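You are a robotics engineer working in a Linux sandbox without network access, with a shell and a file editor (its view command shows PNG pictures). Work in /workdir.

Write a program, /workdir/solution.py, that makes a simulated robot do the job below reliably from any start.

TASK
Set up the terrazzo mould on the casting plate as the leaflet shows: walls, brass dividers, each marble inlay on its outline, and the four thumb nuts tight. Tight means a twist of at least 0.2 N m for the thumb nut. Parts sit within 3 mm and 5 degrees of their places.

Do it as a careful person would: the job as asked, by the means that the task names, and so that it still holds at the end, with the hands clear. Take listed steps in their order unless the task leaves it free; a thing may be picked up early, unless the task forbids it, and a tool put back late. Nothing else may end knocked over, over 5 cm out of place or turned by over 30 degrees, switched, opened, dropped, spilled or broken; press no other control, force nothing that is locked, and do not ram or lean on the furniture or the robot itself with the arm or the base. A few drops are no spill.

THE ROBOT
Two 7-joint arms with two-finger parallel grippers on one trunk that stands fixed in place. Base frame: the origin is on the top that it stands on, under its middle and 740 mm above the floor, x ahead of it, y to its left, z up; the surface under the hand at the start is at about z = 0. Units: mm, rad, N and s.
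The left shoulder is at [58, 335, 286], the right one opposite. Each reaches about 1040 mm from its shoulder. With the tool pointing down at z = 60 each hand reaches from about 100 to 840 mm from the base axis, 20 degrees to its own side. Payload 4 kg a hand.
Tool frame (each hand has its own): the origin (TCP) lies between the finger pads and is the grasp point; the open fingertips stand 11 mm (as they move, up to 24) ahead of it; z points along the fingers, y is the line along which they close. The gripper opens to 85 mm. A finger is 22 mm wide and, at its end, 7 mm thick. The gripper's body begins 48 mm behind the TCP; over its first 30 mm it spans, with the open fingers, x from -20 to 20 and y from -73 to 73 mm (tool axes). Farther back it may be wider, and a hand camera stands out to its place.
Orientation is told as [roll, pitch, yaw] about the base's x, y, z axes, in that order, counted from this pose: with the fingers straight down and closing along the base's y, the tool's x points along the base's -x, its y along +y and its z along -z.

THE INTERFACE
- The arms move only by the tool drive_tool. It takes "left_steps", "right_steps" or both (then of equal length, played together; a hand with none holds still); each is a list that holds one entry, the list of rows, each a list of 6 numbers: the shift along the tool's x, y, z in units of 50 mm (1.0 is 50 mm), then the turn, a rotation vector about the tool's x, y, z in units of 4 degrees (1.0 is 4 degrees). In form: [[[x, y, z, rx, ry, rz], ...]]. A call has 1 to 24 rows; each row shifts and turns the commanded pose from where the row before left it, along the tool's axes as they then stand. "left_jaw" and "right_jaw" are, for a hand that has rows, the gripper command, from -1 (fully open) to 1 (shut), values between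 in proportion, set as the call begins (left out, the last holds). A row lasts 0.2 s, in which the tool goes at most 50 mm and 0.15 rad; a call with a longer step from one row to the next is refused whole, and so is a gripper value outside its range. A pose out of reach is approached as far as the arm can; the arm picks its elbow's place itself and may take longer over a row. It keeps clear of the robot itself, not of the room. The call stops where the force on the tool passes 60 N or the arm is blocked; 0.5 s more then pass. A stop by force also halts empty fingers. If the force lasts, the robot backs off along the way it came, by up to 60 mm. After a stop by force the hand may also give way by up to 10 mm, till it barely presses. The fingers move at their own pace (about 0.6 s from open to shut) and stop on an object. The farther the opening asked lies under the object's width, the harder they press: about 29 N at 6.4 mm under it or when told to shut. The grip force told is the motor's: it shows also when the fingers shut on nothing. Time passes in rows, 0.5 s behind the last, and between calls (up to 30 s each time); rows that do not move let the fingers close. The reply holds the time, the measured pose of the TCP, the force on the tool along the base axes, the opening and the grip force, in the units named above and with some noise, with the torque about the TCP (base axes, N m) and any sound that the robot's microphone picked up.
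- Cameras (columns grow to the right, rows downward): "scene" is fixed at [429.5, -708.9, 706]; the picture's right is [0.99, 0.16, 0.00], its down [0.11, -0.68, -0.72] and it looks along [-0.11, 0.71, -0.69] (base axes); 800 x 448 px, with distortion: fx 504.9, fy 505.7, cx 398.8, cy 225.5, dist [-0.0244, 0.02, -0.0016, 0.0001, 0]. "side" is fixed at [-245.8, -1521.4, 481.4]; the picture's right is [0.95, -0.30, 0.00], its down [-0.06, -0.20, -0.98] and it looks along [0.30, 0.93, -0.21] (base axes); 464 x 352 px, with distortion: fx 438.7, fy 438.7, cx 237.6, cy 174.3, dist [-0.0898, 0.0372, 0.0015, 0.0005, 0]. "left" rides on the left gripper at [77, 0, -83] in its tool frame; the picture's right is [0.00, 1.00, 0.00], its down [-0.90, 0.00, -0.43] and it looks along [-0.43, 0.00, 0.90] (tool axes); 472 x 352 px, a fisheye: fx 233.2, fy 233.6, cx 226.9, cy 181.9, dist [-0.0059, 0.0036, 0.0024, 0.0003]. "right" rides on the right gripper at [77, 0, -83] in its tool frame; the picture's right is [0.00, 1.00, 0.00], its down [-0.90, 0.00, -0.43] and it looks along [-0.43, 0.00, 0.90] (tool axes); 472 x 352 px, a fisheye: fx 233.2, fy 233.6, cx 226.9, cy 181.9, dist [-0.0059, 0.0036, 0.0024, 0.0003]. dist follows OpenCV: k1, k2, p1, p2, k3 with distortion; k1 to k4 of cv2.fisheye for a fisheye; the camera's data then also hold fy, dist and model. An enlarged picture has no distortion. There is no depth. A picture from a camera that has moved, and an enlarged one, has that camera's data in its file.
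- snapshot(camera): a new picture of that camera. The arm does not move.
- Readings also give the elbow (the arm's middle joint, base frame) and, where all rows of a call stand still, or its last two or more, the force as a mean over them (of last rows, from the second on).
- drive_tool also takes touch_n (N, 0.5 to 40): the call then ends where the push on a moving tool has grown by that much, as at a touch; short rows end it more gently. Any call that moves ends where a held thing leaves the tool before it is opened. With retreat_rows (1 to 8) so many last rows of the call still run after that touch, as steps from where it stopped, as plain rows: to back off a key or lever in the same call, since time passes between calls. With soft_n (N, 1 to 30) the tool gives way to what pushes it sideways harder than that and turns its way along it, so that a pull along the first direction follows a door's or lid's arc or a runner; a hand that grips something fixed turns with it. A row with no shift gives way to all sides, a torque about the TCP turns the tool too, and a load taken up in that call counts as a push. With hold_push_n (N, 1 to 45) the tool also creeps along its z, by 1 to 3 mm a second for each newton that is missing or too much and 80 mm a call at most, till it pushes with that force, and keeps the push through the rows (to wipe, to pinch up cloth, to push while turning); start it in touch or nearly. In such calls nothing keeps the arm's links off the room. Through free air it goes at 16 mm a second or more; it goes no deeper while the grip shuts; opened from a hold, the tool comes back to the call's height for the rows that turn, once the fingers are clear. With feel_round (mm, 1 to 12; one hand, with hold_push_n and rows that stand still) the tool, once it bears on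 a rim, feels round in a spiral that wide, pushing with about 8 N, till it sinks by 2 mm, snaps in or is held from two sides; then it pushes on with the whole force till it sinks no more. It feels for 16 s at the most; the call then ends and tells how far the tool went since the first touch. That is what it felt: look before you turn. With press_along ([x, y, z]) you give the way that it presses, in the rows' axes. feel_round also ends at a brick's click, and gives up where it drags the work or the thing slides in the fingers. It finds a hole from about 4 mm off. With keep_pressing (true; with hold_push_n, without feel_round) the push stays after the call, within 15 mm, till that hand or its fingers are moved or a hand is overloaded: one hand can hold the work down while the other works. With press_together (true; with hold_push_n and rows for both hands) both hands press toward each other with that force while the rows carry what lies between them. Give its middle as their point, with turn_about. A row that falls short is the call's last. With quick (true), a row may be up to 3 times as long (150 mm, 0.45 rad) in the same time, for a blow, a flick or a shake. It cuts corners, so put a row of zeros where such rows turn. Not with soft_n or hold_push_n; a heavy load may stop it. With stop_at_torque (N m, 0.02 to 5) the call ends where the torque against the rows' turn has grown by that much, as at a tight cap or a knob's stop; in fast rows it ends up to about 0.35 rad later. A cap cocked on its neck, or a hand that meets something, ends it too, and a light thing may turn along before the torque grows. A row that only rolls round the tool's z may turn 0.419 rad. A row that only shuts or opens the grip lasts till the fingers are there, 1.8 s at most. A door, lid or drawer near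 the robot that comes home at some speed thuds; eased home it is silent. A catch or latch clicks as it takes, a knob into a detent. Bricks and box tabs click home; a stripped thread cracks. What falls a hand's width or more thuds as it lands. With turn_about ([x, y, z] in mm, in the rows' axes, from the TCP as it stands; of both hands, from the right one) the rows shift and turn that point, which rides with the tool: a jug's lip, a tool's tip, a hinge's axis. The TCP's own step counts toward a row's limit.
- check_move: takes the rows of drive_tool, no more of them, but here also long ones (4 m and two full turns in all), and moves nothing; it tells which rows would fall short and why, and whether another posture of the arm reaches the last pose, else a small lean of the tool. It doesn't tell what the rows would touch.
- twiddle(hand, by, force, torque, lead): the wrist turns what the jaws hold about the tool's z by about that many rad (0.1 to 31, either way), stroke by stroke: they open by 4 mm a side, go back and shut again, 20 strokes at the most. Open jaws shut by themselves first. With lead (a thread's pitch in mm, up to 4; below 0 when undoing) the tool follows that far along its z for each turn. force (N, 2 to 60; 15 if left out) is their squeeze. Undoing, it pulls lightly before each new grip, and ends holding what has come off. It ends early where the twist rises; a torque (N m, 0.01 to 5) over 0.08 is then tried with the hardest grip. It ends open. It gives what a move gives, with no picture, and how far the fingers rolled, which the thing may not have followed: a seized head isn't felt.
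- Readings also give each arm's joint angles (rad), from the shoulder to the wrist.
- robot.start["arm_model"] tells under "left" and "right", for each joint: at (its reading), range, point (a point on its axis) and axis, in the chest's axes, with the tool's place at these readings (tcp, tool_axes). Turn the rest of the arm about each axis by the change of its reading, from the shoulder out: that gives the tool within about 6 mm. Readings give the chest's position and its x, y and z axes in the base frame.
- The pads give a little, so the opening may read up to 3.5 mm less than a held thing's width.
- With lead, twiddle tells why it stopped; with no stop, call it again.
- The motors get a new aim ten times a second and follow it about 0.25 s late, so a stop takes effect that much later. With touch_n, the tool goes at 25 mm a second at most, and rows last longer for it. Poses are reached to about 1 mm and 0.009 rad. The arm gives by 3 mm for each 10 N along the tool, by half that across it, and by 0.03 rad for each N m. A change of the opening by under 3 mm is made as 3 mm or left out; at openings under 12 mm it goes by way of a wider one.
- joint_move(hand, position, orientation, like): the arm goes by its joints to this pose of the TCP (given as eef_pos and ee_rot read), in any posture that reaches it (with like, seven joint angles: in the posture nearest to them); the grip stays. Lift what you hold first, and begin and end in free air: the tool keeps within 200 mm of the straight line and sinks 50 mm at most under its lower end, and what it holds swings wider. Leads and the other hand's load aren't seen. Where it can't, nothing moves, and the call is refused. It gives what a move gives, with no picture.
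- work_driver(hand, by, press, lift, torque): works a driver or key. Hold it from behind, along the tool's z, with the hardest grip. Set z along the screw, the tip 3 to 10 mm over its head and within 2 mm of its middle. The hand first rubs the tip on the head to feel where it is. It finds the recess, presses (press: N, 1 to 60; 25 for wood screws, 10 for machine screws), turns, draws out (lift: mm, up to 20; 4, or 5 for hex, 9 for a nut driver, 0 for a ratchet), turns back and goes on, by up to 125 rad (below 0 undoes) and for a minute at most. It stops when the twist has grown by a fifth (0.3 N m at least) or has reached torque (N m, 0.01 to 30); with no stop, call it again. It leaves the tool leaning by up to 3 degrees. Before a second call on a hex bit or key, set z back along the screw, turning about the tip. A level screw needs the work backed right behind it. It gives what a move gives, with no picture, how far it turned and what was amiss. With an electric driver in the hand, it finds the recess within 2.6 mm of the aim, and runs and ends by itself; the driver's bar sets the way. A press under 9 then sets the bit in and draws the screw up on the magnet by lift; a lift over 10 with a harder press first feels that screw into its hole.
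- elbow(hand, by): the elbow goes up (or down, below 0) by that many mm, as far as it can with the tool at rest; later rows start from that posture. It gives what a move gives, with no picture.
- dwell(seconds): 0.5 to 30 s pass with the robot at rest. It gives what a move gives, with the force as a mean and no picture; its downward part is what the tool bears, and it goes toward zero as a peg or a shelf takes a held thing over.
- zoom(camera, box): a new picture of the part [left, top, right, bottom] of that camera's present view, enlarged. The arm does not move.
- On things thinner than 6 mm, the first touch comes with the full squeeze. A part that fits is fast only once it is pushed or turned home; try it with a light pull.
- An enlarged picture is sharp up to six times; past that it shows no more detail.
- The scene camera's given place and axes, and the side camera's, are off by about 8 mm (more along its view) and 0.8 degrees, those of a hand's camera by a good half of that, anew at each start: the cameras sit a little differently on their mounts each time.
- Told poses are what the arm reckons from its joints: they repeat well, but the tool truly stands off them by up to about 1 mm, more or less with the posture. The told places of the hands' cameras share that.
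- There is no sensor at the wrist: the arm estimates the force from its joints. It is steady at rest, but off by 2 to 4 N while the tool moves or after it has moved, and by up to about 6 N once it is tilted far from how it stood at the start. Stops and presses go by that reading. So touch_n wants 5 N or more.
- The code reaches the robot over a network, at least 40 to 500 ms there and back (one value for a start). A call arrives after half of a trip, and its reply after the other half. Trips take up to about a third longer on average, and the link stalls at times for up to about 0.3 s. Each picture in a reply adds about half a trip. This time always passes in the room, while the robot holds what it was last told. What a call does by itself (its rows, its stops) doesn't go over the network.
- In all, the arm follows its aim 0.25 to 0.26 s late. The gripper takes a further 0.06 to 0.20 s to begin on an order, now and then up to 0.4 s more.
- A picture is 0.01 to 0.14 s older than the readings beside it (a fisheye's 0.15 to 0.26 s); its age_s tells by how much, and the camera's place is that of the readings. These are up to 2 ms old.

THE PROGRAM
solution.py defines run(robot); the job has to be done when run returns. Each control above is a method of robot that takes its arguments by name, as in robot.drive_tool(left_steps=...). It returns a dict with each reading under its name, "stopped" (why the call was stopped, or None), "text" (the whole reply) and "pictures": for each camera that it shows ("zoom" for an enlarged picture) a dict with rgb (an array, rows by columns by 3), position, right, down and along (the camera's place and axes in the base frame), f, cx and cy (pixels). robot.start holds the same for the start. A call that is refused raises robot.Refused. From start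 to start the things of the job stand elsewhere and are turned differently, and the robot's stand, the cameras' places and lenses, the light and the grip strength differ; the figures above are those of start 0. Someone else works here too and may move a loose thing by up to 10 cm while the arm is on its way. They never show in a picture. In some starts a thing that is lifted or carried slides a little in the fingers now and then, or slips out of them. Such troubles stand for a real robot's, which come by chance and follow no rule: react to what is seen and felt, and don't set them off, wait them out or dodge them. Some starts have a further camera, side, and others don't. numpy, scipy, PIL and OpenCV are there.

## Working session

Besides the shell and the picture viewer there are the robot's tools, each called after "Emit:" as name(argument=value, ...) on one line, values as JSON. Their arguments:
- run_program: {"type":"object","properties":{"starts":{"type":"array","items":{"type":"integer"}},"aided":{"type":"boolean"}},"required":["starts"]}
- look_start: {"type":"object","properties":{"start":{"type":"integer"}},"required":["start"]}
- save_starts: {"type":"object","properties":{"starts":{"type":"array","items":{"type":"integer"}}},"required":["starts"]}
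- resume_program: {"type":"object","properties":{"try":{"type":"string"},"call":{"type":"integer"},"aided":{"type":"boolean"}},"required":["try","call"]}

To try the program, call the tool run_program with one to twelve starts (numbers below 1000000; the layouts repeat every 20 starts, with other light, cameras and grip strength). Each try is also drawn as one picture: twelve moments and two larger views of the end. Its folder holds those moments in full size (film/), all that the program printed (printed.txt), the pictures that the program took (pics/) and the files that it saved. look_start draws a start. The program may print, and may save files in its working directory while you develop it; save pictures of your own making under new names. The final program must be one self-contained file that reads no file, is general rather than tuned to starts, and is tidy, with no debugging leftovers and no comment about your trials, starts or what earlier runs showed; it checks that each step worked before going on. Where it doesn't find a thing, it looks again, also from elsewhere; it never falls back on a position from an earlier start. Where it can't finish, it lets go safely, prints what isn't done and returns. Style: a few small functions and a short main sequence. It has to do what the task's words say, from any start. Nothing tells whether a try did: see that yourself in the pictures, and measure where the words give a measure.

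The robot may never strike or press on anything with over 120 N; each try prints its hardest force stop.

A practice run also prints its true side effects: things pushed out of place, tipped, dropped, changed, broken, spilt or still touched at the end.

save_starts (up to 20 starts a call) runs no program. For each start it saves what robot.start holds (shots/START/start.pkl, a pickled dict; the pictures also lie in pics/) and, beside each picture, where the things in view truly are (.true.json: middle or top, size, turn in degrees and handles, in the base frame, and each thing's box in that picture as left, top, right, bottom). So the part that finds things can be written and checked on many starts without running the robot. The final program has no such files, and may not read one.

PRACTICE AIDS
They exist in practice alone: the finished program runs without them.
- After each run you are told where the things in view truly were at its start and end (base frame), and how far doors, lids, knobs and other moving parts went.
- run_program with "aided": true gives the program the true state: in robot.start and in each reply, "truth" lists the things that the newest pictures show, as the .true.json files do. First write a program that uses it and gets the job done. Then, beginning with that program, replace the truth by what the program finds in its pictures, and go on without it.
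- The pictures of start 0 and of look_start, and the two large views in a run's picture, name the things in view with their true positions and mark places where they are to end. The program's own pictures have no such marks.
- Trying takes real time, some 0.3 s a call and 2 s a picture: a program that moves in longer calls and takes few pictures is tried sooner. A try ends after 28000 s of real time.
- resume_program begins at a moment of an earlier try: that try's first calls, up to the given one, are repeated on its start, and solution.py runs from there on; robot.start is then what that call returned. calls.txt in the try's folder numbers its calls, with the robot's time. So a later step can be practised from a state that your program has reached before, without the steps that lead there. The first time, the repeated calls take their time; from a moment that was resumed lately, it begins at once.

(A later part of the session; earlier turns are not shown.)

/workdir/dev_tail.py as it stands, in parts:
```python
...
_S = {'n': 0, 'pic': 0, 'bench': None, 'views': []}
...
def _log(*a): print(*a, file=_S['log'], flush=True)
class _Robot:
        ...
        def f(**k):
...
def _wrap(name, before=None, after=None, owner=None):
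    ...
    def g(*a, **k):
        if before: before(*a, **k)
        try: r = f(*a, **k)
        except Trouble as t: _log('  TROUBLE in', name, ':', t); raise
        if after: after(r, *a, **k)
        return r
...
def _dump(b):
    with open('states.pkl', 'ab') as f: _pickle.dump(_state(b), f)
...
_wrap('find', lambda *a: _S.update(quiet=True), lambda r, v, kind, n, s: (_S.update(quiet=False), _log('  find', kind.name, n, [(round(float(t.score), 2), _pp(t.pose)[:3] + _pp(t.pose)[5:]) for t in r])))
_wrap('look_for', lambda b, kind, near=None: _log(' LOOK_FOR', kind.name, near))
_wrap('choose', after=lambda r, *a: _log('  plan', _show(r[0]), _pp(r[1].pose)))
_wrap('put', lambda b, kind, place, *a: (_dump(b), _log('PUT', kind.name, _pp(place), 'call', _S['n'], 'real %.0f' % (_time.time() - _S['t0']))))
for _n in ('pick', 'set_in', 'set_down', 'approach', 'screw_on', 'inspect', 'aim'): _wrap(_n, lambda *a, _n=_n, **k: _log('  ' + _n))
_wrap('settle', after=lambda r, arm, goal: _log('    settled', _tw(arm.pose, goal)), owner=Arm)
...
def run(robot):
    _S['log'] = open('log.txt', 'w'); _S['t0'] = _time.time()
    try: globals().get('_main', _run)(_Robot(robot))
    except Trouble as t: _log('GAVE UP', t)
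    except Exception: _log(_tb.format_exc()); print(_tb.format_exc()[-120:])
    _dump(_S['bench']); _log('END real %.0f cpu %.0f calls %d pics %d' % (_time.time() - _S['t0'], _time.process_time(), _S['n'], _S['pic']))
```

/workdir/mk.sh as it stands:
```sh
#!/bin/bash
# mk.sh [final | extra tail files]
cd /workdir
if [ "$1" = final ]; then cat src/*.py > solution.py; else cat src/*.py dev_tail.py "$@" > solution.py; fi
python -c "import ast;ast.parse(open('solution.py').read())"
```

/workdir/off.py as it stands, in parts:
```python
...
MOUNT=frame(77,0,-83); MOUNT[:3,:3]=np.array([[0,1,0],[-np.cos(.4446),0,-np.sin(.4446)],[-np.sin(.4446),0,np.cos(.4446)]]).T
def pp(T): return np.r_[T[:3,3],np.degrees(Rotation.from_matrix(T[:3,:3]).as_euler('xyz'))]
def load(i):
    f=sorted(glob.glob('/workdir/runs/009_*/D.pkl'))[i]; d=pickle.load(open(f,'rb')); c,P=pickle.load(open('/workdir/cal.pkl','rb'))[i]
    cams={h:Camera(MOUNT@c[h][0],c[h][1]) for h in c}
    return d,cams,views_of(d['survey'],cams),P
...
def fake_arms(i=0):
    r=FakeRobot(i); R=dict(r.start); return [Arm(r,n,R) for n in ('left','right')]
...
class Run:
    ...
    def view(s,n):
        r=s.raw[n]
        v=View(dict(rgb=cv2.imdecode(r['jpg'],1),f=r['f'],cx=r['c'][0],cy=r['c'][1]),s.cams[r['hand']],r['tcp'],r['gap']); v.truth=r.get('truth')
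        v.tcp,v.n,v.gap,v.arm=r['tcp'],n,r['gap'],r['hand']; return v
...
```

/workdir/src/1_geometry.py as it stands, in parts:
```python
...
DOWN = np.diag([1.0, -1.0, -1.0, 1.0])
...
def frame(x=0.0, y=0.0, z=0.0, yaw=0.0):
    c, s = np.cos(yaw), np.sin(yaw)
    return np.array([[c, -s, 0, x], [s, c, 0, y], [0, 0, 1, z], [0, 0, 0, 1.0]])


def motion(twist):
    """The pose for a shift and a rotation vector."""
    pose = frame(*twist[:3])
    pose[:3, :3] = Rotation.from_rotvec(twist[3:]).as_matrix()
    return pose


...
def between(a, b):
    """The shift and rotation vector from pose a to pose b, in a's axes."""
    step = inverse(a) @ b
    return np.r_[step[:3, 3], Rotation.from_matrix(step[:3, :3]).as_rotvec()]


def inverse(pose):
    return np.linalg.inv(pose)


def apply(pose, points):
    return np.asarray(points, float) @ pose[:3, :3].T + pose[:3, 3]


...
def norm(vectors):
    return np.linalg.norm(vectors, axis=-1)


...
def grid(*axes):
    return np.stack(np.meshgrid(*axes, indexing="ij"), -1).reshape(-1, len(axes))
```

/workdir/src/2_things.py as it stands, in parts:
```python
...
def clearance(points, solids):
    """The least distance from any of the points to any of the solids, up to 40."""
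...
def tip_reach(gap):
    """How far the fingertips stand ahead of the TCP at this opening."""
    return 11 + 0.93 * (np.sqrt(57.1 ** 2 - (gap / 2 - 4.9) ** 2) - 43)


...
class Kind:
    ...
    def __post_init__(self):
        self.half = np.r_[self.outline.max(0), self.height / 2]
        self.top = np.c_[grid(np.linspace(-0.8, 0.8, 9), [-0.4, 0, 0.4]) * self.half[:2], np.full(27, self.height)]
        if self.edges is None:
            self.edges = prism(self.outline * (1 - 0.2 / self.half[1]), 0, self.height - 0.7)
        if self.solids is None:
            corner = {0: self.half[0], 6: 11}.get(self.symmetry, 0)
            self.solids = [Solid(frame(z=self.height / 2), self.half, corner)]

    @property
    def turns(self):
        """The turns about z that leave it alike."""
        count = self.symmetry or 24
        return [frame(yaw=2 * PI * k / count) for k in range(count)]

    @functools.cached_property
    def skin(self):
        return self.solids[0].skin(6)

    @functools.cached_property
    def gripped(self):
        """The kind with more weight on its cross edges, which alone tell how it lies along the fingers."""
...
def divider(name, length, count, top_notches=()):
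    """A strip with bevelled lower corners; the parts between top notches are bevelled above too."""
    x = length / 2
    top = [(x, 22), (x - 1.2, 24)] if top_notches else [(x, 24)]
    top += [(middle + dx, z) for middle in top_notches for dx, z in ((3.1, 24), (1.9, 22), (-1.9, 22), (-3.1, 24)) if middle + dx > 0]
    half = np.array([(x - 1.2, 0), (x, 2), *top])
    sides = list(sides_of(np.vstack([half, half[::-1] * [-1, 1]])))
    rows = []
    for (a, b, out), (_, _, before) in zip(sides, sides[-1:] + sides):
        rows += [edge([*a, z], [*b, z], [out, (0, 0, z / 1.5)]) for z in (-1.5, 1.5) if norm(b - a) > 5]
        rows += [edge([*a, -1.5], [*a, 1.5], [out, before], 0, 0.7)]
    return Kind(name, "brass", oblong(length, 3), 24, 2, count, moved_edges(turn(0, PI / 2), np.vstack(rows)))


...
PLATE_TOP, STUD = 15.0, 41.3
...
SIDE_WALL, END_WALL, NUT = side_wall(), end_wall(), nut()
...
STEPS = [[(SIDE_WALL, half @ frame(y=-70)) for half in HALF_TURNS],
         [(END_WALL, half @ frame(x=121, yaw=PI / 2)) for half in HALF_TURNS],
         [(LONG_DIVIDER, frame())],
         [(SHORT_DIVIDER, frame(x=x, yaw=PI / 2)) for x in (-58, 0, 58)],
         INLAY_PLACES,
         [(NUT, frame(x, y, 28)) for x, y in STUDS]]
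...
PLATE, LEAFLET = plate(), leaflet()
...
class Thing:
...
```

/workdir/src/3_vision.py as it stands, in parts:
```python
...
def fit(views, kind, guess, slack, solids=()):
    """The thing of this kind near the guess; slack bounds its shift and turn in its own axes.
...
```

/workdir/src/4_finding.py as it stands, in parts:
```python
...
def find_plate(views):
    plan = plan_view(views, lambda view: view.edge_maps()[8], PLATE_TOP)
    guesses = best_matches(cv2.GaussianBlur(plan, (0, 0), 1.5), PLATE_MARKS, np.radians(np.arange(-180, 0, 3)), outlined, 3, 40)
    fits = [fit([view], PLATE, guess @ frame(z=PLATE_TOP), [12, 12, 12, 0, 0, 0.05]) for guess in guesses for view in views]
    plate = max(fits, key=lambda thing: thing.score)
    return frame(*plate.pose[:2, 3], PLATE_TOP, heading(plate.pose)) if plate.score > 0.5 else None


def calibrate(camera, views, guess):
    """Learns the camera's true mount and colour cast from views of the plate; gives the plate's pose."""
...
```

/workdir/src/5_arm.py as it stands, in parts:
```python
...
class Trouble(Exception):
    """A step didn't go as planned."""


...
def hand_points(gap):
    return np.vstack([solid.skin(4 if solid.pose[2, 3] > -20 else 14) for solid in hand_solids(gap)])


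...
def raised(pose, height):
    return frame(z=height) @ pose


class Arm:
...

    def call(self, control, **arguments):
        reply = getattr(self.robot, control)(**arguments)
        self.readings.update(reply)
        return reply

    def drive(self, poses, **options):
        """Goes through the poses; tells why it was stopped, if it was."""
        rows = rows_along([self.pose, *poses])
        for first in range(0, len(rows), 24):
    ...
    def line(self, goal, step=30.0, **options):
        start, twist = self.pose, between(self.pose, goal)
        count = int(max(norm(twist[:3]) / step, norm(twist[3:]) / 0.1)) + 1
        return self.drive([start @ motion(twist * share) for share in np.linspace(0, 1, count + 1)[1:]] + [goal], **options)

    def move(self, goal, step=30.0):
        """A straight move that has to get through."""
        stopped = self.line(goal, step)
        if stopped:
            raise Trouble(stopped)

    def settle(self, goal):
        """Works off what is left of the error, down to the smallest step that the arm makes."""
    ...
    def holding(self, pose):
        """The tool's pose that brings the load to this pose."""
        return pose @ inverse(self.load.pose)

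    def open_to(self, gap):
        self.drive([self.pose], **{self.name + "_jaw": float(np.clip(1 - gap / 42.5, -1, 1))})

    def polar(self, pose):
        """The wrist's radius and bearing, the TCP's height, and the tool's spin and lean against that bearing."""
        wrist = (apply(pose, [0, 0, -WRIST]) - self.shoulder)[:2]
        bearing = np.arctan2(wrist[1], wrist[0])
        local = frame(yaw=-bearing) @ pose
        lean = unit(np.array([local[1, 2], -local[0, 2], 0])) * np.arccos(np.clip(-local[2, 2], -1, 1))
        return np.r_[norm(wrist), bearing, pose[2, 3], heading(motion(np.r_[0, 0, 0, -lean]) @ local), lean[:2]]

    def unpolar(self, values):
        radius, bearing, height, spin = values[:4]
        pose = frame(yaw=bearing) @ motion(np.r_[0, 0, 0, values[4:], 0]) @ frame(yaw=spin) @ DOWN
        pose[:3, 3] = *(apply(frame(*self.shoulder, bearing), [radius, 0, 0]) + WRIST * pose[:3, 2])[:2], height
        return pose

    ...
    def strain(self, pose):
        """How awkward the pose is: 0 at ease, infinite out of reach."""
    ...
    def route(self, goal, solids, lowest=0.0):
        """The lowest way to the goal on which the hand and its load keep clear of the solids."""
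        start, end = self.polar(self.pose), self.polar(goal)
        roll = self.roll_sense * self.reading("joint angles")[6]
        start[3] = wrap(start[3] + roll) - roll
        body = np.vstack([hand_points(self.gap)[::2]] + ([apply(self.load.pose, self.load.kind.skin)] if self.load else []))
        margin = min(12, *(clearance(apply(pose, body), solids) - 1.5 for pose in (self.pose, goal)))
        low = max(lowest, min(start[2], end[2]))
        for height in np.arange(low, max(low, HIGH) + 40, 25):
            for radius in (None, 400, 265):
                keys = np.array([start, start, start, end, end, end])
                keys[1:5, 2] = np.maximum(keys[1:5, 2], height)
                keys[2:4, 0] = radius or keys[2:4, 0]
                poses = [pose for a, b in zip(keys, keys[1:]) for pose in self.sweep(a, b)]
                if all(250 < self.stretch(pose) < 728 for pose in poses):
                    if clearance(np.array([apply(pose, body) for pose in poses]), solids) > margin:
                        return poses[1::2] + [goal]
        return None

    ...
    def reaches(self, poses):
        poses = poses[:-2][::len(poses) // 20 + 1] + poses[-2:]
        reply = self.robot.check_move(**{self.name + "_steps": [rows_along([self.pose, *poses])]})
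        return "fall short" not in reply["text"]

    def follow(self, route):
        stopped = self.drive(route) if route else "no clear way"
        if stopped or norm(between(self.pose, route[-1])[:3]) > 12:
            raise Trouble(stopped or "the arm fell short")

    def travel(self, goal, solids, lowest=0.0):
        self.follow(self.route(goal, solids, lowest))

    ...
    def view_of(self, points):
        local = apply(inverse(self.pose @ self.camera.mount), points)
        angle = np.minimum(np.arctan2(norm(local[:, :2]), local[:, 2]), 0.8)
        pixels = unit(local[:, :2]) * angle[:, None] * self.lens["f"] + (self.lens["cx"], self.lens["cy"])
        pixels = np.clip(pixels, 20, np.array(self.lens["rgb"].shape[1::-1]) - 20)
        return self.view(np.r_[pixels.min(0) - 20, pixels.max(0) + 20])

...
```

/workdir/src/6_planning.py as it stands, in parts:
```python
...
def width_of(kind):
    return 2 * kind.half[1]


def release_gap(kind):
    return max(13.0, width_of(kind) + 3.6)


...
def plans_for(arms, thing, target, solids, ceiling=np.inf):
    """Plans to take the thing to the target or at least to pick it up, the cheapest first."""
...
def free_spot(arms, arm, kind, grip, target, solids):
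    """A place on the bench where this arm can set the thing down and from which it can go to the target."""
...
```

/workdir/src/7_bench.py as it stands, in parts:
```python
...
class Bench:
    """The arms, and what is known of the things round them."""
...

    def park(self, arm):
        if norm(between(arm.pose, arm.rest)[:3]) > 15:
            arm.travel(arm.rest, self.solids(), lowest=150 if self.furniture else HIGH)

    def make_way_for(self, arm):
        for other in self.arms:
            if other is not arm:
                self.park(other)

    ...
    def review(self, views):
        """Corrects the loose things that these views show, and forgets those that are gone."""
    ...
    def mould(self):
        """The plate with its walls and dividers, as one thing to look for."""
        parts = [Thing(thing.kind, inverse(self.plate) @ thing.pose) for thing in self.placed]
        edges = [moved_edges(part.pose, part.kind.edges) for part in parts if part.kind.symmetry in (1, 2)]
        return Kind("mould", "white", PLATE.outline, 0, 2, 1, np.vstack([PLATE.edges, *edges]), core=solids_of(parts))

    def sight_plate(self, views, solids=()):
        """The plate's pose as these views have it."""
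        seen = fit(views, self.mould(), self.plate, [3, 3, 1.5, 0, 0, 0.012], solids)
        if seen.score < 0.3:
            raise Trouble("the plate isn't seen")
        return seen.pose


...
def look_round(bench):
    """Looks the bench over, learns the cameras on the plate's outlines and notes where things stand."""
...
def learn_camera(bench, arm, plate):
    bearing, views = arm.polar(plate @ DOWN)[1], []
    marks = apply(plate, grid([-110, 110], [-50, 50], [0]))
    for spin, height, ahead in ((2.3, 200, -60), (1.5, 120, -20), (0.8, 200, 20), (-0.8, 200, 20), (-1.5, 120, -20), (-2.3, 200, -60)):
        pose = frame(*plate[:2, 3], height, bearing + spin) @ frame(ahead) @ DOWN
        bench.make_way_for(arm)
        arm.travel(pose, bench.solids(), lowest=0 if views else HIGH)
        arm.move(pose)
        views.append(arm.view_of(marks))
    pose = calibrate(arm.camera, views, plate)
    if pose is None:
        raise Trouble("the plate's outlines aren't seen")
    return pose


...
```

```bash
cd /workdir && python - <<'E'
s=open('src/2_things.py').read()
s=s.replace("(1 - 0.2 / self.half[1])","(1 - 0.1 / self.half[1])")
s=s.replace("for z in (-1.5, 1.5) if norm(b - a) > 5]","for z in (-1.6, 1.6) if norm(b - a) > 5]").replace("(0, 0, z / 1.5)","(0, 0, np.sign(z))")
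open('src/2_things.py','w').write(s)

s=open('src/5_arm.py').read()
s=s.replace('''    """A step didn't go as planned."""
''','''    """A step didn't go as planned; `lost` is a thing that is no longer where it was."""

    def __init__(self, what, lost=None):
        super().__init__(what)
        self.lost = lost
''')
s=s.replace('''        self.readings.update(reply)
        return reply
''','''        self.readings.update(reply)
        if self.load and self.gap < self.load.kind.half[1]:
            lost, self.load = self.held, None
            raise Trouble(f"the {lost.kind.name} slipped out", lost)
        return reply
''')
s=s.replace('''    def call(self, control''','''    @property
    def held(self):
        return Thing(self.load.kind, self.pose @ self.load.pose)

    def call(self, control''')
s=s.replace('''        body = np.vstack([hand_points(self.gap)[::2]] + ([apply(self.load.pose, self.load.kind.skin)] if self.load else []))
''','''        body = hand_points(self.gap)[::2]
        if self.load:
            skin = apply(self.load.pose, self.load.kind.skin)
            body = np.vstack([body, skin, skin + np.outer(np.abs(skin[:, 0]), [0, 0, 0.07])])
''')
open('src/5_arm.py','w').write(s)

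s=open('src/7_bench.py').read()
s=s.replace("[3, 3, 1.5, 0, 0, 0.012]","[3, 3, 0, 0, 0, 0.012]")
s=s.replace('''        pose = frame(*plate[:2, 3], height, bearing + spin) @ frame(ahead) @ DOWN
        bench.make_way_for(arm)
''','''        pose = frame(*plate[:2, 3], height, bearing + spin) @ frame(ahead) @ DOWN
        pose = arm.unpolar(np.minimum(arm.polar(pose), [620, *[np.inf] * 5]))
        bench.make_way_for(arm)
''')
open('src/7_bench.py','w').write(s)
E
cat > src/8_job.py <<'E'


# ---------------------------------------------------------------- taking and setting

TOUCH = 7.0                      # N; the least push that the arm tells from its own noise


def surroundings(thing, margin):
    half = thing.kind.half
    return apply(thing.pose, grid(*np.outer(half + (margin, margin, 0), (-1, 1))) + (0, 0, half[2]))


def choose(bench, things, target):
    """The best plan for any of the things that an arm has a clear way to."""
    plans = [(plan, thing) for thing in things
             for plan in itertools.islice(plans_for(bench.arms, thing, target, bench.solids(but=thing)), 24)]
    plans.sort(key=lambda pair: pair[0].cost + min(0.8, norm(between(pair[0].arm.pose, pair[0].hover) / [400, 400, 400, 3, 3, 3])))
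    for plan, thing in plans:
        bench.make_way_for(plan.arm)
        route = plan.arm.route(plan.hover, bench.solids())
        if route and plan.arm.reaches(route + [plan.grasp]):
            return plan, thing, route
    raise Trouble(f"no way to take a {things[0].kind.name}")


def approach(bench, kind, target):
    """Brings a hand over a loose thing of the kind and has a close look at it."""
    if not any(thing.kind is kind for thing in bench.loose):
        look_for(bench, kind)
    things = [thing for thing in bench.loose if thing.kind is kind]
    things, looked = [thing for thing in things if bench.on_plate(thing)] or things, None
    for _ in range(3):
        plan, thing, route = choose(bench, things, target)
        if looked is plan.arm and norm(between(plan.arm.pose, plan.hover) / [20, 20, 20, 0.3, 0.3, 0.6]) < 1:
            break
        plan.arm.open_to(max(plan.opening, 50))
        plan.arm.follow(route)
        plan.arm.move(plan.hover)
        bench.review([plan.arm.view_of(surroundings(thing, 22))])
        if thing not in bench.loose:
            raise Trouble(f"the {kind.name} isn't where it was", thing)
        things, looked = [thing], plan.arm
    return plan, thing


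def last_look(bench, plan, thing, slack):
    """The planned thing as the hand sees it from close by."""
    views = [plan.arm.view_of(surroundings(plan.thing, 8))]
    seen = fit(views, thing.kind.gripped, plan.thing.pose, slack, bench.solids(but=thing))
    if seen.score < 0.38:
        bench.loose.remove(thing)
        raise Trouble(f"the {thing.kind.name} isn't where it was", thing)
    return Thing(thing.kind, seen.pose)


def pick(bench, plan, thing):
    arm, kind = plan.arm, thing.kind
    arm.open_to(plan.opening)
    back = frame(*plan.way * (38 + thing.pose[2, 3] - apply(plan.grasp, [0, 0, tip_reach(plan.opening)])[2]) / plan.way[2])
    arm.move(back @ plan.grasp)
    plan.thing = last_look(bench, plan, thing, [2.5, 2.5, 0, 0, 0, 0.01 + 0.7 / kind.half[0]])
    arm.settle(back @ plan.grasp)
    if arm.line(plan.grasp, step=3, touch_n=TOUCH) and norm(between(arm.pose, plan.grasp)[:3]) > 2:
        raise Trouble(f"the fingers met something on the way to the {kind.name}")
    arm.settle(plan.grasp)
    arm.open_to(0)
    try:
        if not max(1, width_of(kind) - 4.5) < arm.gap < width_of(kind) + 2:
            raise Trouble(f"the fingers missed the {kind.name}")
        centred = arm.pose @ inverse(plan.grip)
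        plan.thing.pose = centred @ motion(between(centred, plan.thing.pose) * [1, 0, 1, 0, 1, 0])
        seen = last_look(bench, plan, thing, [1.5, 1.5, 0, 0, 0, 0.015])
    except Trouble:
        arm.open_to(plan.opening)
        raise
    bench.loose.remove(thing)
    arm.load = Thing(kind, inverse(arm.pose) @ seen.pose)
    arm.move(back @ arm.pose, step=8)


def sight(bench, arm, target):
    """Notes how the load lies in the hand; gives the pose of its target as the same picture has it."""
    kind, pose, solids = arm.load.kind, arm.held.pose, bench.solids()
    views = [arm.view_of(np.vstack([apply(pose, kind.top * [1.25, 1, 1]), apply(target, grid([-45, 45], [-45, 45], [0]))]))]
    still = fit(views, kind.gripped, pose, [0.05, 1, 0, 0, 0, 0.012], solids)
    slid = fit(views, kind.gripped, pose, [1.5, 1.5, 8, 0, 0.13, 0.015], solids)
    thing = slid if slid.score > still.score + 0.12 else still
    if thing.score < 0.33:
        raise Trouble(f"the {kind.name} isn't seen in the hand")
    arm.load.pose = inverse(arm.pose) @ thing.pose
    return bench.sight_plate(views, thing.solids) @ inverse(bench.plate) @ target


def entry_height(kind):
    """How far over its place a thing first meets the mould."""
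    return {SIDE_WALL: STUD, NUT: STUD - SIDE_WALL.height}.get(kind, SIDE_WALL.height)


def height_over(arm, target):
    """How far the higher end of the load is over its place."""
    return apply(inverse(target) @ arm.held.pose, np.outer((-1, 1), [arm.load.kind.half[0], 0, 0]))[:, 2].max()


def set_in(bench, arm, target):
    """Aims the load by sight and lowers it till it rests in its place, or a nut on its thread."""
    kind, entry = arm.load.kind, entry_height(arm.load.kind)
    for nudge in ((0, 0), (0, 0), (1.2, 0), (-1.2, 0), (0, 1), (0, -1)):
        arm.move(arm.holding(raised(target, entry + 21)), step=10)
        seen = sight(bench, arm, target)
        arm.move(arm.holding(raised(seen, entry + 4)))
        seen = sight(bench, arm, target) @ frame(*nudge)
        arm.settle(arm.holding(raised(seen, entry + 4)))
        blocked = arm.line(arm.holding(raised(seen, entry - 9)), step=1.5, touch_n=TOUCH)
        if not blocked and kind is not NUT:
            arm.settle(arm.holding(raised(seen, entry - 9)))
            arm.line(arm.holding(raised(seen, -5)), step=2, touch_n=TOUCH)
        sight(bench, arm, target)
        if height_over(arm, seen) < (entry - 3 if kind is NUT else 2):
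            return
        arm.move(raised(arm.pose, entry + 8 - height_over(arm, seen)), step=4)
    raise Trouble(f"the {kind.name} doesn't go in")


def tighten(arm):
    nut, arm.load = arm.held, None
    for _ in range(6):
        stopped = arm.call("twiddle", hand=arm.name, by=31, force=15, torque=0.35, lead=1.25)["stopped"]
        if stopped:
            break
    if "torque" not in (stopped or ""):
        raise Trouble("the thumb nut doesn't get tight", nut)


def let_go(arm, gap):
    arm.load = None
    arm.open_to(max(gap, arm.gap))
    start = arm.pose
    arm.drive([raised(start, height) for height in (3, 6, 10, 15, 20, 30, 45, 55, 55)])


def set_down(bench, arm, target):
    """Stands the load on a free spot, from which it can be taken to the target."""
    kind = arm.load.kind
    spot = free_spot(bench.arms, arm, kind, inverse(arm.load.pose), target, bench.solids())
    end = arm.holding(spot)
    arm.travel(raised(end, 40), bench.solids())
    arm.move(raised(end, 20))
    arm.line(raised(end, -8), step=2, touch_n=TOUCH)
    bench.loose.append(Thing(kind, spot))
    let_go(arm, release_gap(kind) + 10)


def inspect(bench, arm, kind, target):
    """Enters the thing as placed if it is seen in its place, else as loose."""
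    views = [arm.view_of(surroundings(Thing(kind, target), 35))]
    place = bench.sight_plate(views, Thing(kind, target).solids) @ inverse(bench.plate) @ target
    seen = fit(views, kind.gripped, place, [5, 5, 0, 0, 0, 0.01 + 2 / kind.half[0]], bench.solids())
    if seen.score < 0.35:
        raise Trouble(f"the {kind.name} isn't seen in its place", Thing(kind, target))
    error = between(place, seen.pose)
    if norm(error[:2]) > 2.1 or abs(error[5]) > np.radians(3.5):
        bench.loose.append(Thing(kind, target @ motion(error)))
        raise Trouble(f"the {kind.name} is off its place")
    bench.placed.append(Thing(kind, target))


def recover(bench, lost, target):
    """Frees the hands after a trouble, and finds what was lost."""
    for arm in bench.arms:
        if arm.pose[2, 3] < 110:
            arm.line(raised(arm.pose, 115 - arm.pose[2, 3]), step=6)
        if arm.load:
            set_down(bench, arm, target)
    if lost:
        look_for(bench, lost.kind, lost.pose[:3, 3])


def put(bench, kind, place):
    """Gets a thing of the kind to its place, whatever it takes on the way."""
    target, trouble = bench.plate @ place, None
    for _ in range(10):
        try:
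            if trouble:
                recover(bench, trouble.lost, target)
                trouble = None
            plan, thing = approach(bench, kind, target)
            arm = plan.arm
            pick(bench, plan, thing)
            if plan.target is None:
                set_down(bench, arm, target)
                continue
            arm.travel(arm.holding(raised(plan.target, entry_height(kind) + 21)), bench.solids())
            set_in(bench, arm, plan.target)
            if kind is NUT:
                tighten(arm)
            let_go(arm, release_gap(kind))
            return inspect(bench, arm, kind, plan.target)
        except Trouble as caught:
            trouble = caught
    raise trouble or Trouble(f"the {kind.name} can't be brought to its place")


def run(robot):
    bench = Bench(robot)
    look_round(bench)
    for step in STEPS:
        for kind, place in step:
            put(bench, kind, place)
    for arm in bench.arms:
        bench.park(arm)
E
python - <<'E'
s=open('/workdir/src/7_bench.py').read()
s=s.replace('''    def park(self, arm):''','''    def on_plate(self, thing):
        return clearance(apply(thing.pose, thing.kind.skin) * [1, 1, 0], Thing(PLATE, self.plate).solids) < 0.5

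    def park(self, arm):''')
open('/workdir/src/7_bench.py','w').write(s)
s=open('/workdir/dev_tail.py').read()
s=s.replace("('pick', 'set_in', 'set_down', 'approach', 'screw_on', 'inspect', 'aim')","('pick', 'set_in', 'set_down', 'approach', 'tighten', 'inspect', 'recover')")
s=s.replace("""_wrap('look_for', lambda b, kind, near=None: _log(' LOOK_FOR', kind.name, near))""","""def _looking(b, kind, near=None):
    _log(' LOOK_FOR', kind.name, near); _dump(b); _S['looks'] = _S.get('looks', 0) + 1
    if _S.get('failed'): raise KeyboardInterrupt
def _lookfail(f):
    def g(*a):
        try: return f(*a)
        except Trouble: _S['failed'] = True; _log('TRUTH', [(x['name'], x['centre'], x['tilt']) for x in _S.get('truth') or [] if x['tilt'] > 3]); raise
    return g
look_for = _lookfail(look_for)
_wrap('look_for', _looking)
_ti = Trouble.__init__
def _tinit(s, what, lost=None): _ti(s, what, lost); _log('  !!', what, 'call', _S['n'])
Trouble.__init__ = _tinit""")
s=s.replace("""        try: r = f(*a, **k)
        except Trouble as t: _log('  TROUBLE in', name, ':', t); raise
""","""        r = f(*a, **k)
""")
s=s.replace("except Trouble as t: _log('GAVE UP', t)","except (Trouble, KeyboardInterrupt) as t: _log('GAVE UP', t)")
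open('/workdir/dev_tail.py','w').write(s)
E
cat > t24.py <<'E'
from off import *
old=pickle.load(open('recal.pkl','rb'))
for s in '1569':
    r=Run('012_'+s); P=r.states[-1]['plate']; ns=[n for n in r.raw if n<=r.states[0]['n']]
    g=find_plate([r.view(n) for n in ns[:12]])
    for h in ('left','right'):
        cam=r.cams[h]; cam.mount=MOUNT.copy(); V=[v for v in map(r.view,ns[12:]) if v.arm==h]
        p=calibrate(cam,V,g); print(s,h,between(old['012_'+s][h][0],cam.mount).round(3),pp(p).round(2)[[0,1,5]])
for i in (0,2):
  for a in fake_arms(i):
    for y in (0,-200):
        plate=frame(385,y,15); bearing=a.polar(plate@DOWN)[1]; o=[]
        for spin,height,ahead in ((2.3,200,-60),(1.5,120,-20),(0.8,200,20),(-0.8,200,20),(-1.5,120,-20),(-2.3,200,-60)):
            pose=frame(*plate[:2,3],height,bearing+spin)@frame(ahead)@DOWN; q=a.unpolar(np.minimum(a.polar(pose),[620,*[np.inf]*5])); o.append('%.1f/%.0f'%(a.strain(q),norm((q-pose)[:3,3])))
        print(a.name,y,*o)
E
python t24.py; ./mk.sh
```

```text
1 left [-0.054 -0.003  0.016  0.     0.    -0.   ] [385.25  -0.01 -90.09]
1 right [ 0.019  0.007  0.023  0.    -0.     0.   ] [384.39  -0.23 -89.92]
5 left [ 0.066  0.023  0.047  0.    -0.    -0.   ] [384.96  -0.18 -90.05]
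5 right [-0.016 -0.053  0.018 -0.    -0.     0.   ] [384.88   0.02 -90.02]
6 left [ 0.06   0.038  0.077  0.    -0.     0.   ] [384.23  -0.78 -90.28]
6 right [-0.069  0.109  0.066  0.     0.    -0.   ] [384.84  -0.47 -90.33]
9 left [-0.128 -0.021  0.031 -0.     0.001 -0.001] [ 384.53 -150.39  -90.06]
9 right [ 0.067 -0.026  0.039 -0.    -0.     0.001] [ 383.72 -150.35  -89.81]
left 0 0.6/0 0.2/0 0.3/0 0.3/0 0.2/0 0.6/0
left -200 1.6/43 0.7/1 1.3/16 1.3/16 0.7/1 1.6/43
right 0 0.6/0 0.2/0 0.3/0 0.3/0 0.2/0 0.6/0
right -200 0.7/0 0.2/0 0.2/0 0.2/0 0.2/0 0.7/0
left 0 0.6/0 0.2/0 0.3/0 0.3/0 0.2/0 0.6/0
left -200 1.6/43 0.7/1 1.3/16 1.3/16 0.7/1 1.6/43
right 0 0.6/0 0.2/0 0.3/0 0.3/0 0.2/0 0.6/0
right -200 0.7/0 0.2/0 0.2/0 0.2/0 0.2/0 0.7/0
```

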